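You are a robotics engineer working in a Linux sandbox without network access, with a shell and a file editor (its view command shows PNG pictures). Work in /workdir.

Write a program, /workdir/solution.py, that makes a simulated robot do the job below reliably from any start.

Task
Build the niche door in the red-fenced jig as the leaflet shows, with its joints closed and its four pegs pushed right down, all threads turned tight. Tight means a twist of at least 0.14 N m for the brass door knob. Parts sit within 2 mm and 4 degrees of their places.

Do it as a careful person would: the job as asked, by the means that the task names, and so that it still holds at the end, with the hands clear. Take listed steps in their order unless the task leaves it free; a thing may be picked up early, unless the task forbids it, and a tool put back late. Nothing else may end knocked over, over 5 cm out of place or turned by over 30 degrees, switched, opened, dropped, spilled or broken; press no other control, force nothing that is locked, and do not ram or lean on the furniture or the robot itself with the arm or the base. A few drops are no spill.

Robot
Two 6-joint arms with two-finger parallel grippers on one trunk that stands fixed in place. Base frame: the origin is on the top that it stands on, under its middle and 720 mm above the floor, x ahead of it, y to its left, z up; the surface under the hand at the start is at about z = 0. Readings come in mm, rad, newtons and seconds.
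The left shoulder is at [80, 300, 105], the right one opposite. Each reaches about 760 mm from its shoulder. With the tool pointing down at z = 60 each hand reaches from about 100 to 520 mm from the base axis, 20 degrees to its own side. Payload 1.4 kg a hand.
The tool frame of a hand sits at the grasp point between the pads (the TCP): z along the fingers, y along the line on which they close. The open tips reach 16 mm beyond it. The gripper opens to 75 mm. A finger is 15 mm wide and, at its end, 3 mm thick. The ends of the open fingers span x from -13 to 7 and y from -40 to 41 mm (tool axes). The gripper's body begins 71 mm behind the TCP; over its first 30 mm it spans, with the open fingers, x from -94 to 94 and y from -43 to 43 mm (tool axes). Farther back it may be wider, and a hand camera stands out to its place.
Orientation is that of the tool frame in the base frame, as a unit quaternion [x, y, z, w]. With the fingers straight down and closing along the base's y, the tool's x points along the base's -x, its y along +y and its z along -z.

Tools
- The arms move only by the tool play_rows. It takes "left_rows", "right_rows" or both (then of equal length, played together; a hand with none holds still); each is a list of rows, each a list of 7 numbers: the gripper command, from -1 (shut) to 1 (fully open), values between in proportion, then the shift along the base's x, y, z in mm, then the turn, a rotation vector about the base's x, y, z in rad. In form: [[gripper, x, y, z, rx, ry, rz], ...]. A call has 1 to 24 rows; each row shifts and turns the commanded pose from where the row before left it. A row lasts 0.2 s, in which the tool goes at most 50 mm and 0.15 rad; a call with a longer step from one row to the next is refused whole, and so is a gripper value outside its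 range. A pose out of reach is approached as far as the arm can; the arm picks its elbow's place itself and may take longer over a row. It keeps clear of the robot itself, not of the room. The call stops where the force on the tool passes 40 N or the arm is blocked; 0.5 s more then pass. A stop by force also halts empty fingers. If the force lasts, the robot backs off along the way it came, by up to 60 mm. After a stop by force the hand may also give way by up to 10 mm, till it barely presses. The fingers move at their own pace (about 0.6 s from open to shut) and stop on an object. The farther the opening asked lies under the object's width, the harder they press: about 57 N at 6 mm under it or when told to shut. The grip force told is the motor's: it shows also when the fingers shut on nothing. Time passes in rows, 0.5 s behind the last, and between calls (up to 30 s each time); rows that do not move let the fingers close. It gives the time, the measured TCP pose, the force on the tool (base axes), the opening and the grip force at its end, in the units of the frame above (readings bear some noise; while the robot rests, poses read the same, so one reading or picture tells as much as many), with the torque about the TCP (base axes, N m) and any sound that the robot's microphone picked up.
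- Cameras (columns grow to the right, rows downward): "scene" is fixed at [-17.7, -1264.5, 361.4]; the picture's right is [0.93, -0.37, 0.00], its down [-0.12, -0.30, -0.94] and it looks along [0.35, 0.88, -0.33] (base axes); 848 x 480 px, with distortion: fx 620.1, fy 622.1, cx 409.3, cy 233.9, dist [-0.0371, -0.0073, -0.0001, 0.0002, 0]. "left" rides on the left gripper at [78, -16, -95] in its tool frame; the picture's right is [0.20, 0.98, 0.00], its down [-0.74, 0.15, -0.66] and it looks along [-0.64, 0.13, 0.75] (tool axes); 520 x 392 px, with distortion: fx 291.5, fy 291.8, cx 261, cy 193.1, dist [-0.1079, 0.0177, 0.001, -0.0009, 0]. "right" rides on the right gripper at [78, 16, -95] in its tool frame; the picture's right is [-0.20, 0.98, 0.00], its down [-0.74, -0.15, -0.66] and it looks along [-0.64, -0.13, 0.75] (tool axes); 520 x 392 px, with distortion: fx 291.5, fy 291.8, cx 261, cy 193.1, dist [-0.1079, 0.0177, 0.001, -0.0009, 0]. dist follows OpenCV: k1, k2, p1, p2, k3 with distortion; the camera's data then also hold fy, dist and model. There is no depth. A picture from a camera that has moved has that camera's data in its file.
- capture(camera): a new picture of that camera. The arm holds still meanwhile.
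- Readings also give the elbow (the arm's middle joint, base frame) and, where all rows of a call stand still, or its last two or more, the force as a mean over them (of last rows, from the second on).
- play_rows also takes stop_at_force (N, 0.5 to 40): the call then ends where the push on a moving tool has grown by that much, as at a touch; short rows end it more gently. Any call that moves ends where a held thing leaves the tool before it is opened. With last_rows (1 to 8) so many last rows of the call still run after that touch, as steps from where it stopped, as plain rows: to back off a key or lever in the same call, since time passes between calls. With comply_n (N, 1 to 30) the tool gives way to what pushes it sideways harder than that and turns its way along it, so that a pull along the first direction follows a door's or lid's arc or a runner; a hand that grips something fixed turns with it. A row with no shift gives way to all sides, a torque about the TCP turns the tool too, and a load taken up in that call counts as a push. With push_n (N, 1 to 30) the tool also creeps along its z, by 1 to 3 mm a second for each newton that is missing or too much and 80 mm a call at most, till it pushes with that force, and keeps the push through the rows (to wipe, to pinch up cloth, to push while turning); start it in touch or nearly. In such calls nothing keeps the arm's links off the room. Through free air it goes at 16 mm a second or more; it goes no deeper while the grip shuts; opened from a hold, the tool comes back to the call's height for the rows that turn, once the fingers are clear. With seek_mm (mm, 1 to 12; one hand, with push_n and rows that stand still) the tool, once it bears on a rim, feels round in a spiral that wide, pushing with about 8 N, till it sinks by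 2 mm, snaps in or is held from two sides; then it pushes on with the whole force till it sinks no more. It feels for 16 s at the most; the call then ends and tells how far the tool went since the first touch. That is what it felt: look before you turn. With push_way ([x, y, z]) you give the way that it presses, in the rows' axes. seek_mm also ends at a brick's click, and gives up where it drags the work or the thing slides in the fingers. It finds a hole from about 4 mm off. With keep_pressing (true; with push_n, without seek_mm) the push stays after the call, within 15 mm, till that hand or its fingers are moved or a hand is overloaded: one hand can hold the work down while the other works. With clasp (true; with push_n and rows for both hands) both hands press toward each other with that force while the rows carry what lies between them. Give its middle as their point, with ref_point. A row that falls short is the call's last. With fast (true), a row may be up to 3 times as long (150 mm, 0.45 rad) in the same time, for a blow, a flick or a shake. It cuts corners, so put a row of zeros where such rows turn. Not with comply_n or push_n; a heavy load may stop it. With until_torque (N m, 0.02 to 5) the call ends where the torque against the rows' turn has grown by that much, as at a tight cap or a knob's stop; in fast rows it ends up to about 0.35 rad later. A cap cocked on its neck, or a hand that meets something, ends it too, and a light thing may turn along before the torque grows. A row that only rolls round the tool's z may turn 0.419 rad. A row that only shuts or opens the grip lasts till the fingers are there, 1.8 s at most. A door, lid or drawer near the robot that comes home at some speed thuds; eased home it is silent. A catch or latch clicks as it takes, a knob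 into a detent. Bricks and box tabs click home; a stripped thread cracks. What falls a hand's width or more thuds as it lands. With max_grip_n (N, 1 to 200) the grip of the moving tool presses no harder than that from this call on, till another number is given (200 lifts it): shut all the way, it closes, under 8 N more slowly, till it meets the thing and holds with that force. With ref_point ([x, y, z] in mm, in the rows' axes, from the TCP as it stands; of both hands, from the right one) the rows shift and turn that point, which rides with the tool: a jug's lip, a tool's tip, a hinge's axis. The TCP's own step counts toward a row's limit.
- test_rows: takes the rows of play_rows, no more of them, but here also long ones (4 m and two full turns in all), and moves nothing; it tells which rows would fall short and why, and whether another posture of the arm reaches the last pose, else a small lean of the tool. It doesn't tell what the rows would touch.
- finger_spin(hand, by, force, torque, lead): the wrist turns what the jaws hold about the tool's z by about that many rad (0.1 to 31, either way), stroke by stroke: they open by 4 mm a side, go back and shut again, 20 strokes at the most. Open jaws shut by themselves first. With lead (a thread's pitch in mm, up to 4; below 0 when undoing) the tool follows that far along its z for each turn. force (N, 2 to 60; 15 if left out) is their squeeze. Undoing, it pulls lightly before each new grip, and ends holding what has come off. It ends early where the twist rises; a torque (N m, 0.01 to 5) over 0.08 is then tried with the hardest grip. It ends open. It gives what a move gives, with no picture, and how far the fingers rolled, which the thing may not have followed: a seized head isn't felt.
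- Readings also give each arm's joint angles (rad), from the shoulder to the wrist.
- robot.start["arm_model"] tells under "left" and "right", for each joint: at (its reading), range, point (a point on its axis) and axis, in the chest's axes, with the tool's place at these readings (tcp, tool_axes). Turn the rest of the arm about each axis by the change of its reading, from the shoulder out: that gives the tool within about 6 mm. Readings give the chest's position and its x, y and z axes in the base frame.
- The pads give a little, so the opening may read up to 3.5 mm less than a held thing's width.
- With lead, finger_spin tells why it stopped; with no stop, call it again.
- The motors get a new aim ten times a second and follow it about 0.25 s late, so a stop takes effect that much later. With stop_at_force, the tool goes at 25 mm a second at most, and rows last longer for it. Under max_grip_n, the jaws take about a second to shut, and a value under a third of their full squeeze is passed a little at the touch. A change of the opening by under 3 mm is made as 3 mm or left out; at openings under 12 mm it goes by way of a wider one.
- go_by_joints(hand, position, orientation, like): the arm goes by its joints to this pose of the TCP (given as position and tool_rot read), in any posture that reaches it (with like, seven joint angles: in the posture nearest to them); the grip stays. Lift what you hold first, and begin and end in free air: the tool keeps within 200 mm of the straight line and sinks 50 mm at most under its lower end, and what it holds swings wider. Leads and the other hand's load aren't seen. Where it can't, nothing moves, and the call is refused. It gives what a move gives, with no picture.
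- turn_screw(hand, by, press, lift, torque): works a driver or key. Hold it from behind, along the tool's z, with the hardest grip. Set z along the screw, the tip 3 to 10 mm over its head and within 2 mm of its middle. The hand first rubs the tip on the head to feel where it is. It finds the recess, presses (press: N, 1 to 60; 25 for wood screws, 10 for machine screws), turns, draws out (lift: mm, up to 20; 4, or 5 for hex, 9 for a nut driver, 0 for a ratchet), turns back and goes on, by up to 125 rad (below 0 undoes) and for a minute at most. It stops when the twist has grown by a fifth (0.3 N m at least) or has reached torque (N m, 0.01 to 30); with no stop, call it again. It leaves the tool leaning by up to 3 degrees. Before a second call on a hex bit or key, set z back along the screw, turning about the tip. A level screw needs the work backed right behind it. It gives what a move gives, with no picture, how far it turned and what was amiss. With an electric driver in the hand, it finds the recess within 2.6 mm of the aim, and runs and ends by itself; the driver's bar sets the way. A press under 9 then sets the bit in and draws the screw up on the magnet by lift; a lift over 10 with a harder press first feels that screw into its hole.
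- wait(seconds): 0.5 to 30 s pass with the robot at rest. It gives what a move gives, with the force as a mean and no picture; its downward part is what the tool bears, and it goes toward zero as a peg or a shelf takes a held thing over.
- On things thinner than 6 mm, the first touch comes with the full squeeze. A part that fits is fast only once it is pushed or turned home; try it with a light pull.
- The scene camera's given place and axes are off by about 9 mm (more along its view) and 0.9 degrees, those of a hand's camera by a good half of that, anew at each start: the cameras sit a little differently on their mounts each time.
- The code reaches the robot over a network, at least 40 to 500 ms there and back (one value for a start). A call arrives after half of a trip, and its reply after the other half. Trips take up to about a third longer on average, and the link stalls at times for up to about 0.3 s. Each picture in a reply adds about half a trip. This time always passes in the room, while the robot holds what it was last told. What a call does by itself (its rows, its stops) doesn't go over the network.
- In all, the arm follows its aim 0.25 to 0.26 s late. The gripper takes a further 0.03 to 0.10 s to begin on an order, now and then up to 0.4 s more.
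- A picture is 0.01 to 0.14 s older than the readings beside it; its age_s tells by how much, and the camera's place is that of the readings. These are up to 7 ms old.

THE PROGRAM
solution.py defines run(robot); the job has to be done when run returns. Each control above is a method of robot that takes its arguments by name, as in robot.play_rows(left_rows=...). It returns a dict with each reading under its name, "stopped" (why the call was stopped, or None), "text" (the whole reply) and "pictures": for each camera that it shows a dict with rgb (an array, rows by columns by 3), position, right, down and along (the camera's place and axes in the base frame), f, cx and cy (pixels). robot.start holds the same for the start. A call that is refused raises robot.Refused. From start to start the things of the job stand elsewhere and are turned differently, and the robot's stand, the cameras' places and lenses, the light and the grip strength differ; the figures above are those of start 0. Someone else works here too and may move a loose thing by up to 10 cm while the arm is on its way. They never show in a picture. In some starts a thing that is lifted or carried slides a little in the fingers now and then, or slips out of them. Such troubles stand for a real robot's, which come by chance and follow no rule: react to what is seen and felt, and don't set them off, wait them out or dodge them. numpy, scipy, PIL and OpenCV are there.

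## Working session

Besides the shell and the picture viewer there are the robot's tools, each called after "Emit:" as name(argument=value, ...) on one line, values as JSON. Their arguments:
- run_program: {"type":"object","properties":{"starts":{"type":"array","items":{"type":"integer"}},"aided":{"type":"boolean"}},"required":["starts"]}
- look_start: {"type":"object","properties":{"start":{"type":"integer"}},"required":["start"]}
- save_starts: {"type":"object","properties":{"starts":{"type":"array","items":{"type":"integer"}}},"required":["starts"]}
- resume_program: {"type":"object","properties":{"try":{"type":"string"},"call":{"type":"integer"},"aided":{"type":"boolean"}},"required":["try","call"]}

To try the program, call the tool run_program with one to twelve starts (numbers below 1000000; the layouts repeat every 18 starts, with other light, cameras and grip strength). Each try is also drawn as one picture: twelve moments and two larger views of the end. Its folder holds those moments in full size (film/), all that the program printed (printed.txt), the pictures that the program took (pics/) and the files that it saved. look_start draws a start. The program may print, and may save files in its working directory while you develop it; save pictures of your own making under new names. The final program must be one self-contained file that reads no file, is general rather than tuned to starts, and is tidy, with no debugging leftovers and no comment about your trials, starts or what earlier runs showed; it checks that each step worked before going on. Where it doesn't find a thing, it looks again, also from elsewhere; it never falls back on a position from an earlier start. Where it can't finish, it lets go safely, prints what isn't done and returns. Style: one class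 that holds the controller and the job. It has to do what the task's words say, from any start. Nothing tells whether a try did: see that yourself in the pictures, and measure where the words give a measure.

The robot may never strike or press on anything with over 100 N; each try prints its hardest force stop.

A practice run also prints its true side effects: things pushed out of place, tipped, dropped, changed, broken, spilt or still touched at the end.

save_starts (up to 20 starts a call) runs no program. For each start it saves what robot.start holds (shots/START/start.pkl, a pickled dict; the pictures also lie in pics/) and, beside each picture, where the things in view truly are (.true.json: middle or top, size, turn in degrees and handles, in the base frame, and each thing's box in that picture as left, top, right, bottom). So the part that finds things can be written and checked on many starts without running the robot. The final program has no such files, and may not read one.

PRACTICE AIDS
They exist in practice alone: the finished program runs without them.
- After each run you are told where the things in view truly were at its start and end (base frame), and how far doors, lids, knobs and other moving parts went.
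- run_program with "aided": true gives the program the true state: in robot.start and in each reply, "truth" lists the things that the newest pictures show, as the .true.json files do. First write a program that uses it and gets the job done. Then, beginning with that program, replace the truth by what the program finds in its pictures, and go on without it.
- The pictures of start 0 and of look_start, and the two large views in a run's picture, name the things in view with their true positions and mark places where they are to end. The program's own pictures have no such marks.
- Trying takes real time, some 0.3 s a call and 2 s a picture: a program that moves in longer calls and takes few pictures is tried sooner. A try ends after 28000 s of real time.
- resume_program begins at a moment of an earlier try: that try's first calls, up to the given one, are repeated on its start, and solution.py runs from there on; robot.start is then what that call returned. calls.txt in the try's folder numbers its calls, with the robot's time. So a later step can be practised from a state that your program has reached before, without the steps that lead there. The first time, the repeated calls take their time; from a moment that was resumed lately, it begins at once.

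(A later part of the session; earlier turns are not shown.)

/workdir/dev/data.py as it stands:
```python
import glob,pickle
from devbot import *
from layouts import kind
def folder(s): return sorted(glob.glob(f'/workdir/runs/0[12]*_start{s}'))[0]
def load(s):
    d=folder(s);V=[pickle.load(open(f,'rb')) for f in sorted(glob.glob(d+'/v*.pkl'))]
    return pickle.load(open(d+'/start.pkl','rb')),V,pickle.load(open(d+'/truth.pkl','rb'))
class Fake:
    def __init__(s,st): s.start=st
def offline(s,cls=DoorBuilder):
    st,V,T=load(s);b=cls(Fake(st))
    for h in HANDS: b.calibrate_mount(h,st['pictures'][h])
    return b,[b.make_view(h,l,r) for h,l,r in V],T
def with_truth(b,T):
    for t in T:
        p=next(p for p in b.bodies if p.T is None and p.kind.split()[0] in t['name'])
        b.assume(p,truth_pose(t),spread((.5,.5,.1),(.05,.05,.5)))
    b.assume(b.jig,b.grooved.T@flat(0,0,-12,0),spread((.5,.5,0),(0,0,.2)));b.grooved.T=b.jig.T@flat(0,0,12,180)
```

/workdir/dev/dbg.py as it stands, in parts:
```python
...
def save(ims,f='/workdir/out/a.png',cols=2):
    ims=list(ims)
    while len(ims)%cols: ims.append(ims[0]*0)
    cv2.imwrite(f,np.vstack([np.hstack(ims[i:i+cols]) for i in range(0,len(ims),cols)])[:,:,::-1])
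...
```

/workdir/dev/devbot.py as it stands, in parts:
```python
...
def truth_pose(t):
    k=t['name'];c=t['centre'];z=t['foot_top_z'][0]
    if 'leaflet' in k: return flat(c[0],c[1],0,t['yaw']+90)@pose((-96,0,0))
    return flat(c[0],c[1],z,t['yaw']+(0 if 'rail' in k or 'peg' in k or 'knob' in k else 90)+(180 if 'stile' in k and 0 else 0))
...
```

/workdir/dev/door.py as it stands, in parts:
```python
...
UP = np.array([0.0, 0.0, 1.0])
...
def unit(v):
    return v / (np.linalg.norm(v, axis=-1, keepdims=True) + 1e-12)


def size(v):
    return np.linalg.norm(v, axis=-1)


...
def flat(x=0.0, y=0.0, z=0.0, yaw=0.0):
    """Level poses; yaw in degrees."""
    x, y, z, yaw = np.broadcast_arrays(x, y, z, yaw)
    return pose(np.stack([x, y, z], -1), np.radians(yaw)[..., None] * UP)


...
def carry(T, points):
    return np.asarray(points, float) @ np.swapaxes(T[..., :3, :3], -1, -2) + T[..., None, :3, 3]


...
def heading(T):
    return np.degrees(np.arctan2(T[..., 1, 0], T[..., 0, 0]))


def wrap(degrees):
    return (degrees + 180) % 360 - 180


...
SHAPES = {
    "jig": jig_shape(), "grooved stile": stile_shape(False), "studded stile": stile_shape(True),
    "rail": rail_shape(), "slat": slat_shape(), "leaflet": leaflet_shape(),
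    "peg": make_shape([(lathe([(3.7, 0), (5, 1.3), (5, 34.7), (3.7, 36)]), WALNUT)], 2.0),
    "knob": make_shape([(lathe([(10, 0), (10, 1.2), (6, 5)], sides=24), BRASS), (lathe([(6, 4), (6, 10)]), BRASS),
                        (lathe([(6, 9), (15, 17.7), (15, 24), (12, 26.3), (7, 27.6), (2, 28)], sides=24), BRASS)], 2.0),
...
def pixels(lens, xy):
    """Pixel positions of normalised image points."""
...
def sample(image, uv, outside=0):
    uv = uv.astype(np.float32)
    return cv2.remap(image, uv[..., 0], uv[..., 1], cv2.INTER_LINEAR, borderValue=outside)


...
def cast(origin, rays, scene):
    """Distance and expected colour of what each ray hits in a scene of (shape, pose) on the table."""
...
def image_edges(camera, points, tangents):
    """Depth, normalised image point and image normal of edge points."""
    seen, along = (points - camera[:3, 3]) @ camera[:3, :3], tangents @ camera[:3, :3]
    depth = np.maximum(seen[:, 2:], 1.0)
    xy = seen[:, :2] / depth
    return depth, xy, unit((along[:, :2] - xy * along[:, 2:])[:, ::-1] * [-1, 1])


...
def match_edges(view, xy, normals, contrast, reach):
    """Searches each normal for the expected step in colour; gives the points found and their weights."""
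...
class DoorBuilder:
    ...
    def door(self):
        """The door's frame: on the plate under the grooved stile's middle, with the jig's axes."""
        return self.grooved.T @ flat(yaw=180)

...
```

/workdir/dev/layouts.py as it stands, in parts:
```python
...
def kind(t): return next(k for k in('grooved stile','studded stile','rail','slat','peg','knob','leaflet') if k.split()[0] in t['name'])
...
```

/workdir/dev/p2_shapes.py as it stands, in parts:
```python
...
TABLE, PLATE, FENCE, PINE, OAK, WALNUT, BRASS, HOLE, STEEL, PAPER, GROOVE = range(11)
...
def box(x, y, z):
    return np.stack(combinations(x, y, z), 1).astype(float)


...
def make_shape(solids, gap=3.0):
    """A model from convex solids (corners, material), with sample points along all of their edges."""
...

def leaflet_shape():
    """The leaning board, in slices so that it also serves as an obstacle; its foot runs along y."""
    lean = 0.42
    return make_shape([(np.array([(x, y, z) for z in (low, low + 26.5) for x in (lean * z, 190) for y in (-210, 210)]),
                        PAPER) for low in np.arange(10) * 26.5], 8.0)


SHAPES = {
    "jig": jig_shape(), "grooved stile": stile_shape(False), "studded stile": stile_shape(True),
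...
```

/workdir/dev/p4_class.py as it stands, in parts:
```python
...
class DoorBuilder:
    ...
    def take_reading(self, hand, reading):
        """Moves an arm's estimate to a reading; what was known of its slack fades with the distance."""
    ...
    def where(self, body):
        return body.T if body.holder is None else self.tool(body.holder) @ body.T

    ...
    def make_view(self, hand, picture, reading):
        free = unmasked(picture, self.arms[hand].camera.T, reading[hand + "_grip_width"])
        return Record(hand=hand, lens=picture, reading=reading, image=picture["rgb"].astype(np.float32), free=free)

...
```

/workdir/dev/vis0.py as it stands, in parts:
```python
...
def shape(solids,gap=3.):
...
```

```bash
cd /workdir/dev; cat > c2.py <<'EOF'
from data import *
import door
def labels(v,cam,scene,step=2):
    u,w=np.meshgrid(np.arange(0,520,step),np.arange(0,392,step));L=v.lens
    xy=cv2.undistortPoints(np.stack([u,w],-1).reshape(-1,1,2).astype(float),np.array([[L['f'],0,L['cx']],[0,L['fy'],L['cy']],[0,0,1]]),np.array(L['dist'],float))[:,0]
    rays=unit(np.c_[xy,np.ones(len(xy))])@cam[:3,:3].T
    old=door.COLOURS;door.COLOURS=np.c_[np.arange(11)+1.,np.ones(11),np.ones(11)]
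    d,c=cast(cam[:3,3],rays,scene);door.COLOURS=old
    m=np.round(c[:,0]/c[:,1]).astype(int)-1;p=cam[:3,3]+rays*d[:,None]
    top=c[:,1]>.95
    m[(m==0)&((p[:,0]<120)|(p[:,0]>600)|(np.abs(p[:,1]-scene[0][1][1,3]+120)>450))]=-1
    m[v.free[w,u].ravel()<1]=-1
    return m.reshape(u.shape),top.reshape(u.shape),v.image[w,u]
if __name__=='__main__':
  rows=[];S={k:[] for k in range(11)}
  for s in range(18,36):
    b,V,T=offline(s)
    for i,cam,sc,ok in pickle.load(open(f'/workdir/out/cal{s}.pkl','rb')):
        if len(ok)<3: continue
        sc=sorted(sc,key=lambda x:x[0]!='jig');v=V[i];m,top,im=labels(v,cam,[(SHAPES[k],T) for k,T in sc])
        tab=np.median(im[m==0],0);g=np.median(v.image[-110:-80,230:290].reshape(-1,3),0)
        rows.append((s,i,*tab,*g))
        for k in range(11):
            e=cv2.erode((m==k).astype(np.uint8),np.ones((3,3)) if k!=5 else np.ones((1,2)))>0
            if e.sum()>3:
                x=im[e];x=x[np.random.choice(len(x),30)];S[k].append(np.c_[x,np.tile(tab,(30,1)),np.tile(g,(30,1)),np.full(30,s)])
  pickle.dump((np.array(rows),{k:np.vstack(v) for k,v in S.items() if v}),open('/workdir/out/col.pkl','wb'))
  R=np.array(rows)
  for s in range(18,36):
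    for h in(0,1):
        r=R[(R[:,0]==s)&((R[:,1]>16)==h)]
        if len(r): print(s,h,len(r),'table',r[:,2:5].mean(0).round(),r[:,2:5].std(0).round(),'lnR/B %.2f+-%.2f'%(np.log(r[:,2]/r[:,4]).mean(),np.log(r[:,2]/r[:,4]).std()),'grip',r[:,5:].mean(0).round(),'%.2f+-%.2f'%(np.log(r[:,5]/r[:,7]).mean(),np.log(r[:,5]/r[:,7]).std()))
EOF
time python c2.py
```

```text
18 0 8 table [102. 122. 135.] [7. 8. 9.] lnR/B -0.29+-0.01 grip [53. 52. 48.] 0.10+-0.03
18 1 15 table [ 98. 112. 121.] [8. 9. 9.] lnR/B -0.21+-0.01 grip [49. 46. 42.] 0.16+-0.04
19 0 8 table [ 94. 110. 125.] [7. 8. 9.] lnR/B -0.28+-0.01 grip [45. 42. 40.] 0.13+-0.03
19 1 16 table [ 89. 102. 116.] [4. 5. 5.] lnR/B -0.26+-0.01 grip [44. 40. 38.] 0.14+-0.03
20 0 13 table [ 97. 114. 134.] [6. 7. 8.] lnR/B -0.32+-0.01 grip [70. 67. 68.] 0.03+-0.02
20 1 9 table [ 82.  98. 116.] [3. 4. 4.] lnR/B -0.34+-0.01 grip [58. 55. 55.] 0.04+-0.03
21 0 9 table [102. 118. 141.] [7. 8. 9.] lnR/B -0.33+-0.01 grip [50. 47. 48.] 0.06+-0.02
21 1 14 table [ 94. 117. 145.] [ 7.  9. 11.] lnR/B -0.43+-0.01 grip [48. 49. 52.] -0.07+-0.02
22 0 12 table [103. 122. 139.] [7. 7. 8.] lnR/B -0.30+-0.02 grip [46. 43. 41.] 0.12+-0.03
22 1 9 table [104. 122. 138.] [5. 6. 7.] lnR/B -0.28+-0.01 grip [46. 43. 41.] 0.14+-0.04
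23 0 13 table [110. 133. 155.] [13. 15. 16.] lnR/B -0.35+-0.01 grip [69. 69. 69.] -0.00+-0.02
23 1 10 table [114. 136. 159.] [15. 17. 18.] lnR/B -0.34+-0.02 grip [77. 76. 75.] 0.03+-0.02
24 0 12 table [107. 125. 136.] [6. 7. 7.] lnR/B -0.23+-0.01 grip [50. 49. 47.] 0.08+-0.02
24 1 9 table [101. 117. 127.] [ 9. 10. 11.] lnR/B -0.22+-0.01 grip [49. 46. 44.] 0.12+-0.03
25 0 12 table [ 86. 102. 119.] [5. 6. 6.] lnR/B -0.33+-0.01 grip [61. 58. 57.] 0.07+-0.03
25 1 9 table [ 92. 108. 122.] [ 8.  9. 10.] lnR/B -0.28+-0.01 grip [62. 59. 57.] 0.09+-0.02
26 0 12 table [109. 128. 144.] [ 8.  9. 10.] lnR/B -0.28+-0.01 grip [46. 43. 40.] 0.16+-0.02
26 1 9 table [104. 116. 125.] [6. 6. 7.] lnR/B -0.18+-0.01 grip [47. 41. 35.] 0.30+-0.03
27 0 3 table [134. 148. 168.] [4. 4. 4.] lnR/B -0.23+-0.01 grip [76. 69. 66.] 0.14+-0.03
27 1 10 table [ 98. 113. 136.] [4. 4. 5.] lnR/B -0.33+-0.01 grip [52. 48. 48.] 0.08+-0.03
28 0 9 table [ 92. 107. 119.] [5. 6. 6.] lnR/B -0.25+-0.01 grip [65. 61. 58.] 0.13+-0.04
28 1 13 table [ 97. 103. 108.] [5. 5. 5.] lnR/B -0.11+-0.01 grip [68. 59. 52.] 0.27+-0.02
29 0 12 table [104. 120. 142.] [5. 6. 7.] lnR/B -0.31+-0.01 grip [48. 44. 44.] 0.10+-0.03
29 1 10 table [ 97. 117. 141.] [ 7.  9. 10.] lnR/B -0.37+-0.01 grip [47. 45. 45.] 0.04+-0.02
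30 0 13 table [ 99. 118. 137.] [6. 7. 8.] lnR/B -0.33+-0.01 grip [59. 57. 57.] 0.03+-0.02
30 1 10 table [101. 121. 135.] [6. 8. 8.] lnR/B -0.28+-0.01 grip [58. 56. 52.] 0.10+-0.02
31 0 12 table [ 97. 121. 148.] [6. 7. 9.] lnR/B -0.43+-0.01 grip [58. 62. 68.] -0.16+-0.03
31 1 9 table [ 90. 110. 135.] [4. 5. 6.] lnR/B -0.41+-0.01 grip [55. 57. 61.] -0.10+-0.02
32 0 9 table [ 91. 107. 120.] [5. 6. 6.] lnR/B -0.28+-0.01 grip [54. 49. 45.] 0.17+-0.02
32 1 14 table [ 99. 116. 130.] [6. 7. 7.] lnR/B -0.27+-0.01 grip [48. 45. 42.] 0.15+-0.02
33 0 12 table [112. 134. 156.] [13. 14. 15.] lnR/B -0.34+-0.02 grip [52. 50. 53.] -0.02+-0.03
33 1 8 table [106. 125. 146.] [13. 15. 16.] lnR/B -0.32+-0.01 grip [57. 54. 56.] 0.02+-0.03
34 0 12 table [106. 116. 128.] [8. 9. 9.] lnR/B -0.19+-0.01 grip [43. 37. 34.] 0.22+-0.03
34 1 9 table [112. 129. 147.] [4. 4. 4.] lnR/B -0.27+-0.01 grip [52. 49. 47.] 0.10+-0.02
35 0 7 table [119. 139. 159.] [5. 5. 5.] lnR/B -0.28+-0.01 grip [61. 57. 53.] 0.13+-0.03
35 1 15 table [119. 136. 152.] [6. 6. 7.] lnR/B -0.25+-0.02 grip [61. 56. 52.] 0.16+-0.03
real	0m15.315s
user	0m20.324s
sys	0m0.228s
```

```bash
cd /workdir/dev; python - <<'EOF'
from data import *
R,S=pickle.load(open('/workdir/out/col.pkl','rb'))
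N='TABLE PLATE FENCE PINE OAK WALNUT BRASS HOLE STEEL PAPER GROOVE'.split()
ims=[np.full((500,600,3),255,np.uint8) for _ in range(2)]
for k,X in S.items():
    c=np.log(X[:,:3]+3);g=np.log(X[:,6:9]+3);c=c-0.85*(g-g.mean(1,keepdims=True))
    w=c[:,0]-c[:,2];r=c[:,0]-c[:,1];l=np.exp(c.mean(1))
    print(N[k].ljust(7),len(X),'warm',np.percentile(w,[2,10,50,90,98]),'red',np.percentile(r,[2,10,50,90,98]),'lum',np.percentile(l,[2,10,50,90,98]).round(),'rgb',np.median(X[:,:3],0))
    if k in(7,8,10): continue
    col={0:(0,0,255),1:(0,0,0),2:(255,0,0),3:(220,220,0),4:(255,140,0),5:(120,0,120),6:(0,160,0),9:(0,200,255)}[k]
    for j in np.random.choice(len(X),1500):
        cv2.circle(ims[0],(int(200+w[j]*250),int(400-r[j]*350)),1,col,-1);cv2.circle(ims[1],(int(200+w[j]*250),int(499-l[j]*1.9)),1,col,-1)
for im in ims:
    for w in np.arange(-.6,1.6,.2): cv2.line(im,(int(200+w*250),0),(int(200+w*250),499),(200,200,200));cv2.putText(im,'%.1f'%w,(int(190+w*250),495),0,.35,(0,0,0))
save(ims)
EOF
```

```text
TABLE   11580 warm [-0.46 -0.42 -0.35 -0.28 -0.24] red [-0.26 -0.23 -0.2  -0.15 -0.13] lum [ 86.  99. 119. 142. 159.] rgb [100. 117. 134.]
PLATE   10650 warm [-0.21 -0.16 -0.08 -0.01  0.03] red [-0.12 -0.09 -0.05 -0.02  0.01] lum [ 46.  66.  88. 106. 118.] rgb [84. 85. 85.]
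FENCE   8220 warm [0.59 0.84 0.96 1.07 1.18] red [0.47 0.66 0.73 0.8  0.88] lum [ 49.  70.  92. 112. 125.] rgb [163.  74.  57.]
PINE    10260 warm [0.16 0.25 0.36 0.45 0.55] red [-0.01  0.04  0.11  0.15  0.24] lum [ 82. 127. 188. 217. 230.] rgb [225. 194. 145.]
OAK     7080 warm [0.4  0.52 0.64 0.72 0.78] red [0.14 0.19 0.23 0.26 0.29] lum [ 76. 115. 144. 172. 192.] rgb [197. 149.  95.]
WALNUT  6960 warm [-0.19 -0.03  0.4   0.57  0.72] red [-0.08  0.02  0.23  0.3   0.34] lum [ 37.  45.  64. 112. 150.] rgb [77. 59. 50.]
BRASS   4500 warm [0.09 0.3  0.88 1.22 1.52] red [-0.05  0.01  0.15  0.24  0.29] lum [ 34.  54.  96. 206. 235.] rgb [147. 116.  48.]
HOLE    5730 warm [-0.31 -0.2   0.47  0.69  0.96] red [-0.18 -0.1   0.17  0.24  0.33] lum [20. 30. 54. 73. 83.] rgb [60.5 52.  41. ]
STEEL   810 warm [-0.1  -0.08 -0.02  0.09  0.17] red [-0.06 -0.05 -0.02  0.01  0.05] lum [ 99. 112. 174. 230. 254.] rgb [170.5 171.  168. ]
PAPER   9750 warm [-0.12 -0.04  0.04  0.34  0.65] red [-0.09 -0.05 -0.01  0.11  0.27] lum [ 58. 102. 209. 245. 257.] rgb [217. 209. 193.]
GROOVE  5370 warm [0.42 0.48 0.62 0.76 0.93] red [0.14 0.18 0.24 0.3  0.35] lum [33. 42. 58. 76. 88.] rgb [77. 57. 38.]
```

View /workdir/out/a.png

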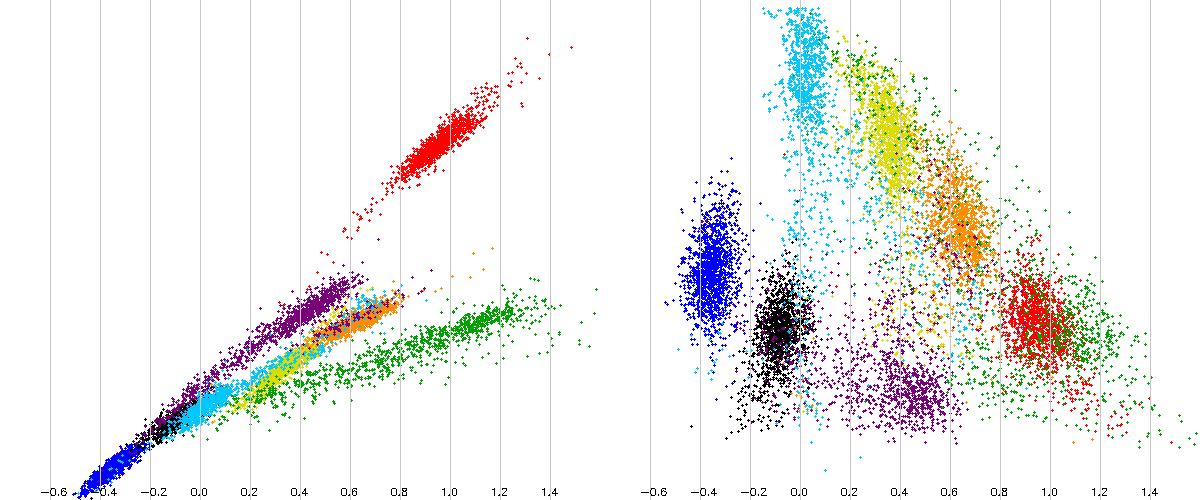

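```bash
cd /workdir/dev; python - <<'EOF'
from data import *
from scipy.optimize import least_squares
# white balance region check
R,S=pickle.load(open('/workdir/out/col.pkl','rb'));X=[]
obs=[]
for s in range(18,36):
    b,V,T=offline(s)
    for r in R[R[:,0]==s]:
        v=V[int(r[1])];g=v.image[-45:-5,215:305].reshape(-1,3).mean(0);X.append(np.r_[np.log(r[2:5]+3),np.log(g+3)])
    if s in(18,19,22,24,30,33,35):
      for i,cam,sc,ok in pickle.load(open(f'/workdir/out/cal{s}.pkl','rb')):
        if len(ok)>=3: obs.append((V[i],cam,dict(sc)['leaflet']))
X=np.array(X)
for a,c in((0,2),(0,1)):
    A=np.c_[X[:,3+a]-X[:,3+c],np.ones(len(X))];y=X[:,a]-X[:,c];k=np.linalg.lstsq(A,y,rcond=None)[0];print(k,np.std(A@k-y),np.std(y))
def edges(p):
    x0,z0,x1,z1,w=p;t=np.linspace(.05,.95,20)[:,None]
    C=np.array([(x0,-w,z0),(x0,w,z0),(x1,w,z1),(x1,-w,z1)])
    return np.vstack([C[i]+(C[(i+1)%4]-C[i])*t for i in range(4)]),np.repeat(unit(np.roll(C,-1,0)-C),20,0)
p=np.array([0,0,112,265,210.])
for reach in(14,10,6,4,3):
    M=[]
    for v,cam,T in obs:
        P,Tn=edges(p);d,xy,n=image_edges(cam,carry(T,P),Tn@T[:3,:3].T)
        _,c,_=image_edges(cam,carry(T,P.mean(0)[None]),Tn[:1]);sg=np.sign(((c-xy)*n).sum(1))
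        ok=(size(xy)<1.2)&(d[:,0]>100)&(sample(v.free,pixels(v.lens,np.clip(xy,-2,2))[None])[0]>.99)
        if ok.sum()<5: continue
        tg,w=match_edges(v,xy[ok],n[ok],sg[ok,None]*np.array([100,80,50.]),np.full(ok.sum(),reach*1.))
        M.append((cam,T,ok,tg,w))
    def res(p):
        P,Tn=edges(p);o=[]
        for cam,T,ok,tg,w in M:
            d,xy,n=image_edges(cam,carry(T,P[ok]),Tn[ok]@T[:3,:3].T);o.append(((xy-tg)*n).sum(1)*291*w)
        return np.concatenate(o)
    r=least_squares(res,p,loss='cauchy');p=r.x;print(p,np.median(np.abs(r.fun)),len(r.fun))
EOF
```

```text
[ 0.55 -0.33] 0.036512435828629786 0.06778702882883965
[ 0.57 -0.18] 0.018245607300468154 0.033014525687041225
[ -0.33   5.08 150.03 265.32 210.1 ] 0.30734641171970584 3191
[ -0.36   5.09 150.02 265.37 210.1 ] 0.30853138705413763 3149
[ -0.35   5.09 150.02 265.37 210.1 ] 0.30629824083700496 3148
[ -0.35   5.09 150.03 265.37 210.1 ] 0.3026333550718403 3148
[ -0.35   5.09 150.03 265.37 210.1 ] 0.30109797568705204 3148
```

```bash
cd /workdir/dev; mv p7_pegs.py p8_pegs.py; mv p6_job.py p7_job.py; mv p5_handling.py p6_handling.py
python - <<'EOF'
import re
s=open('p2_shapes.py').read()
a=s.index('def leaflet_shape');b=s.index('SHAPES = {')
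s=s[:a]+'''def leaflet_shape():
    """The leaning board, in slices so that it also serves as an obstacle; its foot runs along y."""
    slices = [box((0, 3), (-210, 210), (low, low + 26)) for low in np.arange(10) * 26]
    return make_shape([(corners + corners[:, 2:] * [0.578, 0, 0] + 5.1 * UP, PAPER) for corners in slices], 8.0)


'''+s[b:]
open('p2_shapes.py','w').write(s)
s=open('p3_vision.py').read()
s+='''
# ---------------------------------------------------------------- first guesses

CELL = 4.0
GROUND = np.stack(np.meshgrid(np.arange(20, 780, CELL), np.arange(-1020, 1020, CELL), indexing="ij"), -1)
# Seen from above: the colour that marks a thing, the heights at which it shows, its turns, and its outline as boxes.
FOOTPRINTS = {
    "jig": ("red", (18,), 360, [(-142, 142, 23, 44), (-142, -126, -157, 23), (126, 142, -157, 23)]),
    "leaflet": ("white", (5,), 360, [(0, 14, -210, 210)]),
    "studded stile": ("wood", (5, 17), 180, [(-125, 125, -22.5, 22.5)]),
    "rail": ("wood", (7, 14), 180, [(-75, 75, -22.5, 22.5), (-107, 107, -15.5, 15.5)]),
    "slat": ("wood", (5, 14), 180, [(-83, 83, -27, 27)]),
}


def balanced(rgb):
    """A hand camera's picture without its colour cast, judged by the grey body of the gripper."""
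    grey = rgb[-45:-5, 215:305].mean((0, 1)) + 3
    return (rgb * (grey.mean() / grey) ** 0.65).astype(np.float32)


def colour_masks(image):
    logs = np.log(cv2.GaussianBlur(image, (0, 0), 0.8) + 3)
    warm, red, light = logs[..., 0] - logs[..., 2], logs[..., 0] - logs[..., 1], np.exp(logs.mean(-1))
    return {"red": red > 0.45, "wood": (warm > 0.16) & (red < 0.45), "white": (np.abs(warm - 0.03) < 0.19) & (light > 140),
            "walnut": (warm > 0.1) & (red > 0.4 * warm) & (red < 0.45) & (light < 105),
            "brass": (warm > 0.6) & (red < 0.27 * warm)}


def project(lens, camera, points):
    """Pixel positions of points; far outside the picture where the camera cannot see them."""
    seen = (points - camera[:3, 3]) @ camera[:3, :3]
    xy = seen[..., :2] / np.maximum(seen[..., 2:], 1.0)
    return np.where(size(xy)[..., None] < 1.4, pixels(lens, np.clip(xy, -2, 2)), -99.0)


def sight_lines(lens, camera, uv):
    matrix = np.array([[lens["f"], 0, lens["cx"]], [0, lens["fy"], lens["cy"]], [0, 0, 1]])
    xy = cv2.undistortPoints(np.array(uv, float)[:, None], matrix, np.array(lens["dist"], float))[:, 0]
    return unit(np.c_[xy, np.ones(len(xy))]) @ camera[:3, :3].T


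def template(kind, yaw):
    """Weights that reward a footprint's colour inside it and any other colour just around it."""
    boxes = FOOTPRINTS[kind][3]
    half = int(size(np.abs(boxes).max(0)[[1, 2]]) / CELL) + 5
    cells = np.stack(np.meshgrid(*[np.arange(-half, half + 1) * CELL] * 2, indexing="ij"), -1)
    x, y = np.moveaxis(cells @ flat(yaw=yaw)[:2, :2], -1, 0)
    away = np.min([np.max([x0 - x, x - x1, y0 - y, y - y1], axis=0) for x0, x1, y0, y1 in boxes], axis=0)
    inside, around = away < -1, (away > 1) & (away < 13) & ((kind != "leaflet") | (x < 0) | (np.abs(y) > 210))
    return (inside / inside.sum() - around / around.sum()).astype(np.float32)


def footprint_guesses(view, camera, kind, free):
    """Level poses at which a thing's footprint matches its colour in the free part of a picture, with their scores."""
    colour, levels, turns, _ = FOOTPRINTS[kind]
    signs = np.where(view.masks[colour], 1, -1).astype(np.float32) * free
    layers = [sample(signs, project(view.lens, camera, np.dstack([GROUND, np.full(GROUND.shape[:2], z)])))
              for z in levels]
    plan = np.min(layers, axis=0) * (size(GROUND - camera[:2, 3]) < 720)
    if (plan > 0.5).sum() < 100:
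        return []
    low, high = (np.maximum(f(np.argwhere(plan > 0.5), axis=0) + d, 0) for f, d in ((np.min, -25), (np.max, 25)))
    crop = np.s_[low[0]:high[0], low[1]:high[1]]
    yaws = np.arange(0, turns, 3.0 if turns == 360 else 4.0)
    scores = np.array([cv2.filter2D(plan[crop], -1, TEMPLATES[kind, yaw], borderType=cv2.BORDER_CONSTANT)
                       for yaw in yaws])
    best, guesses = scores.max(0), []
    while best.max() > 0.9 and len(guesses) < 4:
        i, j = np.unravel_index(best.argmax(), best.shape)
        T = flat(*GROUND[crop][i, j], 0, yaws[scores[:, i, j].argmax()])
        guesses.append((best[i, j], T))
        best[(np.abs((GROUND[crop] - T[:2, 3]) @ T[:2, :2]) < (110, 35)).all(-1)] = 0
    return guesses


TEMPLATES = {(kind, yaw): template(kind, yaw) for kind, (_, _, turns, _) in FOOTPRINTS.items()
             for yaw in np.arange(0, turns, 3.0 if turns == 360 else 4.0)}

'''
open('p3_vision.py','w').write(s)
s=open('p4_class.py').read()
s=s.replace('''        return Record(hand=hand, lens=picture, reading=reading, image=picture["rgb"].astype(np.float32), free=free)''','''        image = balanced(picture["rgb"])
        return Record(hand=hand, lens=picture, reading=reading, image=image, masks=colour_masks(image), free=free)''')
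open('p4_class.py','w').write(s)
EOF
./build.sh; cat > t2.py <<'EOF'
from data import *
import time
def camera(b,v): b.take_reading(v.hand,v.reading);return b.where(b.arms[v.hand].camera)
for s in map(int,sys.argv[1:]):
    b,V,T=offline(s);TT=[(kind(t),truth_pose(t)) for t in T];TT.append(('jig',dict(TT)['grooved stile']@flat(0,0,-12)))
    t0=time.time()
    for k in FOOTPRINTS:
        out=[]
        for i,v in enumerate(V):
            if i%17>10: continue
            for sc,G in footprint_guesses(v,camera(b,v),k,v.free):
                kk,P=min(TT,key=lambda x:size(x[1][:2,3]-G[:2,3])+(x[0]!=k)*5);d=size(P[:2,3]-G[:2,3]);a=wrap(heading(G)-heading(P))
                if FOOTPRINTS[k][2]==180: a=wrap(2*a)/2
                out.append((sc,i,kk if kk!=k else '',d,a))
        print(s,k,' | '.join('%.2f v%d %s %.0f %.0f'%o for o in sorted(out)[::-1][:9]))
    print(time.time()-t0)
EOF
python t2.py 18 27 28
```

```text
18 jig 1.13 v5  24 0 | 1.00 v6  37 3 | 0.98 v4  22 0 | 0.95 v21  19 -3
18 leaflet 1.82 v24  31 -2 | 1.65 v6  63 -2 | 1.60 v24  39 -2 | 1.59 v6  42 -2 | 1.56 v24  56 -2 | 1.50 v24 knob 107 153 | 1.45 v20 knob 105 153 | 1.43 v20 knob 64 153 | 1.39 v6  93 -2
18 studded stile 1.86 v18  23 1 | 1.60 v21 grooved stile 17 -4 | 1.58 v6 grooved stile 1 4 | 1.57 v19  22 1 | 1.56 v25  24 1 | 1.41 v25 rail 25 -1 | 1.34 v25 rail 17 -2 | 1.32 v17 rail 21 -5 | 1.30 v5 grooved stile 11 4
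18 rail 1.84 v25  30 -1 | 1.64 v17  32 -5 | 1.64 v25  21 -2 | 1.63 v26  32 -1 | 1.55 v26  21 -2 | 1.49 v18  22 -2 | 1.47 v25 studded stile 16 1 | 1.45 v18 studded stile 20 1 | 1.38 v19  20 2
18 slat 1.92 v22  29 -4 | 1.89 v5  15 0 | 1.89 v4  15 4 | 1.88 v21  30 -6 | 1.84 v22  30 -2 | 1.81 v4  14 0 | 1.77 v21  19 0 | 1.73 v4 grooved stile 44 0 | 1.70 v6 grooved stile 40 4
13.065315008163452
27 jig 0.93 v4  21 3
27 leaflet 1.63 v7  58 1 | 1.56 v20  18 -5 | 1.54 v23  56 -5 | 1.54 v7  43 1 | 1.53 v7  86 1 | 1.48 v20  36 -5 | 1.46 v22  31 -2 | 1.44 v23  92 -5 | 1.44 v23  2 -5
27 studded stile 1.51 v4 grooved stile 35 4 | 1.40 v19 rail 9 -4 | 1.39 v21  12 -4 | 1.33 v24 rail 13 -4 | 1.26 v2 peg 58 -47 | 1.22 v20  16 -4 | 1.22 v23 rail 37 -4 | 1.14 v24 knob 304 63 | 1.12 v6 grooved stile 51 4
27 rail 1.68 v23  31 -4 | 1.60 v21 studded stile 36 -4 | 1.58 v24  3 -4 | 1.48 v19  9 -4 | 1.40 v20 studded stile 44 -4 | 1.33 v23 studded stile 40 -4 | 1.27 v4 grooved stile 60 -4 | 1.25 v2 peg 57 -47 | 1.25 v20 leaflet 106 41
27 slat 1.78 v2 peg 60 -43 | 1.76 v6 peg 73 -39 | 1.76 v4 grooved stile 79 0 | 1.71 v19 rail 13 -4 | 1.70 v20 studded stile 44 -4 | 1.66 v7 peg 68 -43 | 1.62 v24 rail 17 -4 | 1.60 v2  25 3 | 1.59 v21 studded stile 52 -4
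12.609094619750977
28 jig 1.43 v5  11 3 | 1.32 v6  1 3 | 1.00 v22  24 6 | 0.99 v21  23 6 | 0.96 v5  139 93
28 leaflet 1.60 v6  10 1 | 1.51 v24  3 4 | 1.50 v23  41 4 | 1.46 v6  38 1 | 1.43 v20 peg 129 -12 | 1.43 v20 peg 92 -12 | 1.43 v24  47 4 | 1.41 v23  26 4 | 1.40 v20 peg 51 -12
28 studded stile 1.51 v5 grooved stile 6 4 | 1.47 v22 grooved stile 26 4 | 1.42 v18 rail 16 6 | 1.41 v26 rail 18 5 | 1.41 v19  8 4 | 1.36 v6 grooved stile 17 4 | 1.36 v25 rail 22 5 | 1.36 v19 rail 3 2 | 1.30 v20 grooved stile 25 4
28 rail 1.73 v18  7 6 | 1.63 v26  12 5 | 1.56 v19  16 2 | 1.43 v19 studded stile 26 8 | 1.36 v25  14 5 | 1.31 v19  22 5 | 1.26 v3 slat 14 -1 | 1.23 v3 leaflet 95 -55 | 1.23 v20 studded stile 62 4
28 slat 1.94 v3  11 3 | 1.91 v23  27 4 | 1.88 v2  2 4 | 1.87 v3 leaflet 95 -55 | 1.78 v7  4 4 | 1.77 v23  7 5 | 1.75 v3  9 1 | 1.74 v22 grooved stile 37 4 | 1.74 v22  13 5
11.256048679351807
```

```bash
cd /workdir/dev; python - <<'EOF'
from data import *
def camera(b,v): b.take_reading(v.hand,v.reading);return b.where(b.arms[v.hand].camera)
ims=[]
for s,I in((27,(3,4,6,7,21,22)),(18,(4,5,6,20,21,23))):
    b,V,T=offline(s);J=truth_pose([t for t in T if 'grooved' in t['name']][0])@flat(0,0,-12)
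    for i in I:
        v=V[i];c=camera(b,v);g=GROUND[:,:]
        G=np.stack(np.meshgrid(np.arange(700,100,-2.),J[1,3]+np.arange(250,-370,-2.),indexing='ij'),-1)
        uv=project(v.lens,c,np.dstack([G,np.full(G.shape[:2],18)]));im=np.clip(sample(v.image,uv),0,255)*(.4+.6*sample(v.free,uv))[...,None];im=im.astype(np.uint8)
        im[sample(v.masks['red'].astype(np.float32),uv)>.5]=(255,0,0)
        for so in SHAPES['jig'].solids[2:]:
            P=carry(J,so.corners);cv2.polylines(im,[cv2.convexHull(np.c_[(J[1,3]+250-P[:,1])/2,(700-P[:,0])/2].astype(np.int32))],True,(0,255,0))
        cv2.putText(im,f'{s} v{i}',(5,20),0,.6,(255,255,0),2);ims.append(im)
save(ims,cols=6)
EOF
```

```text
(no output)
```

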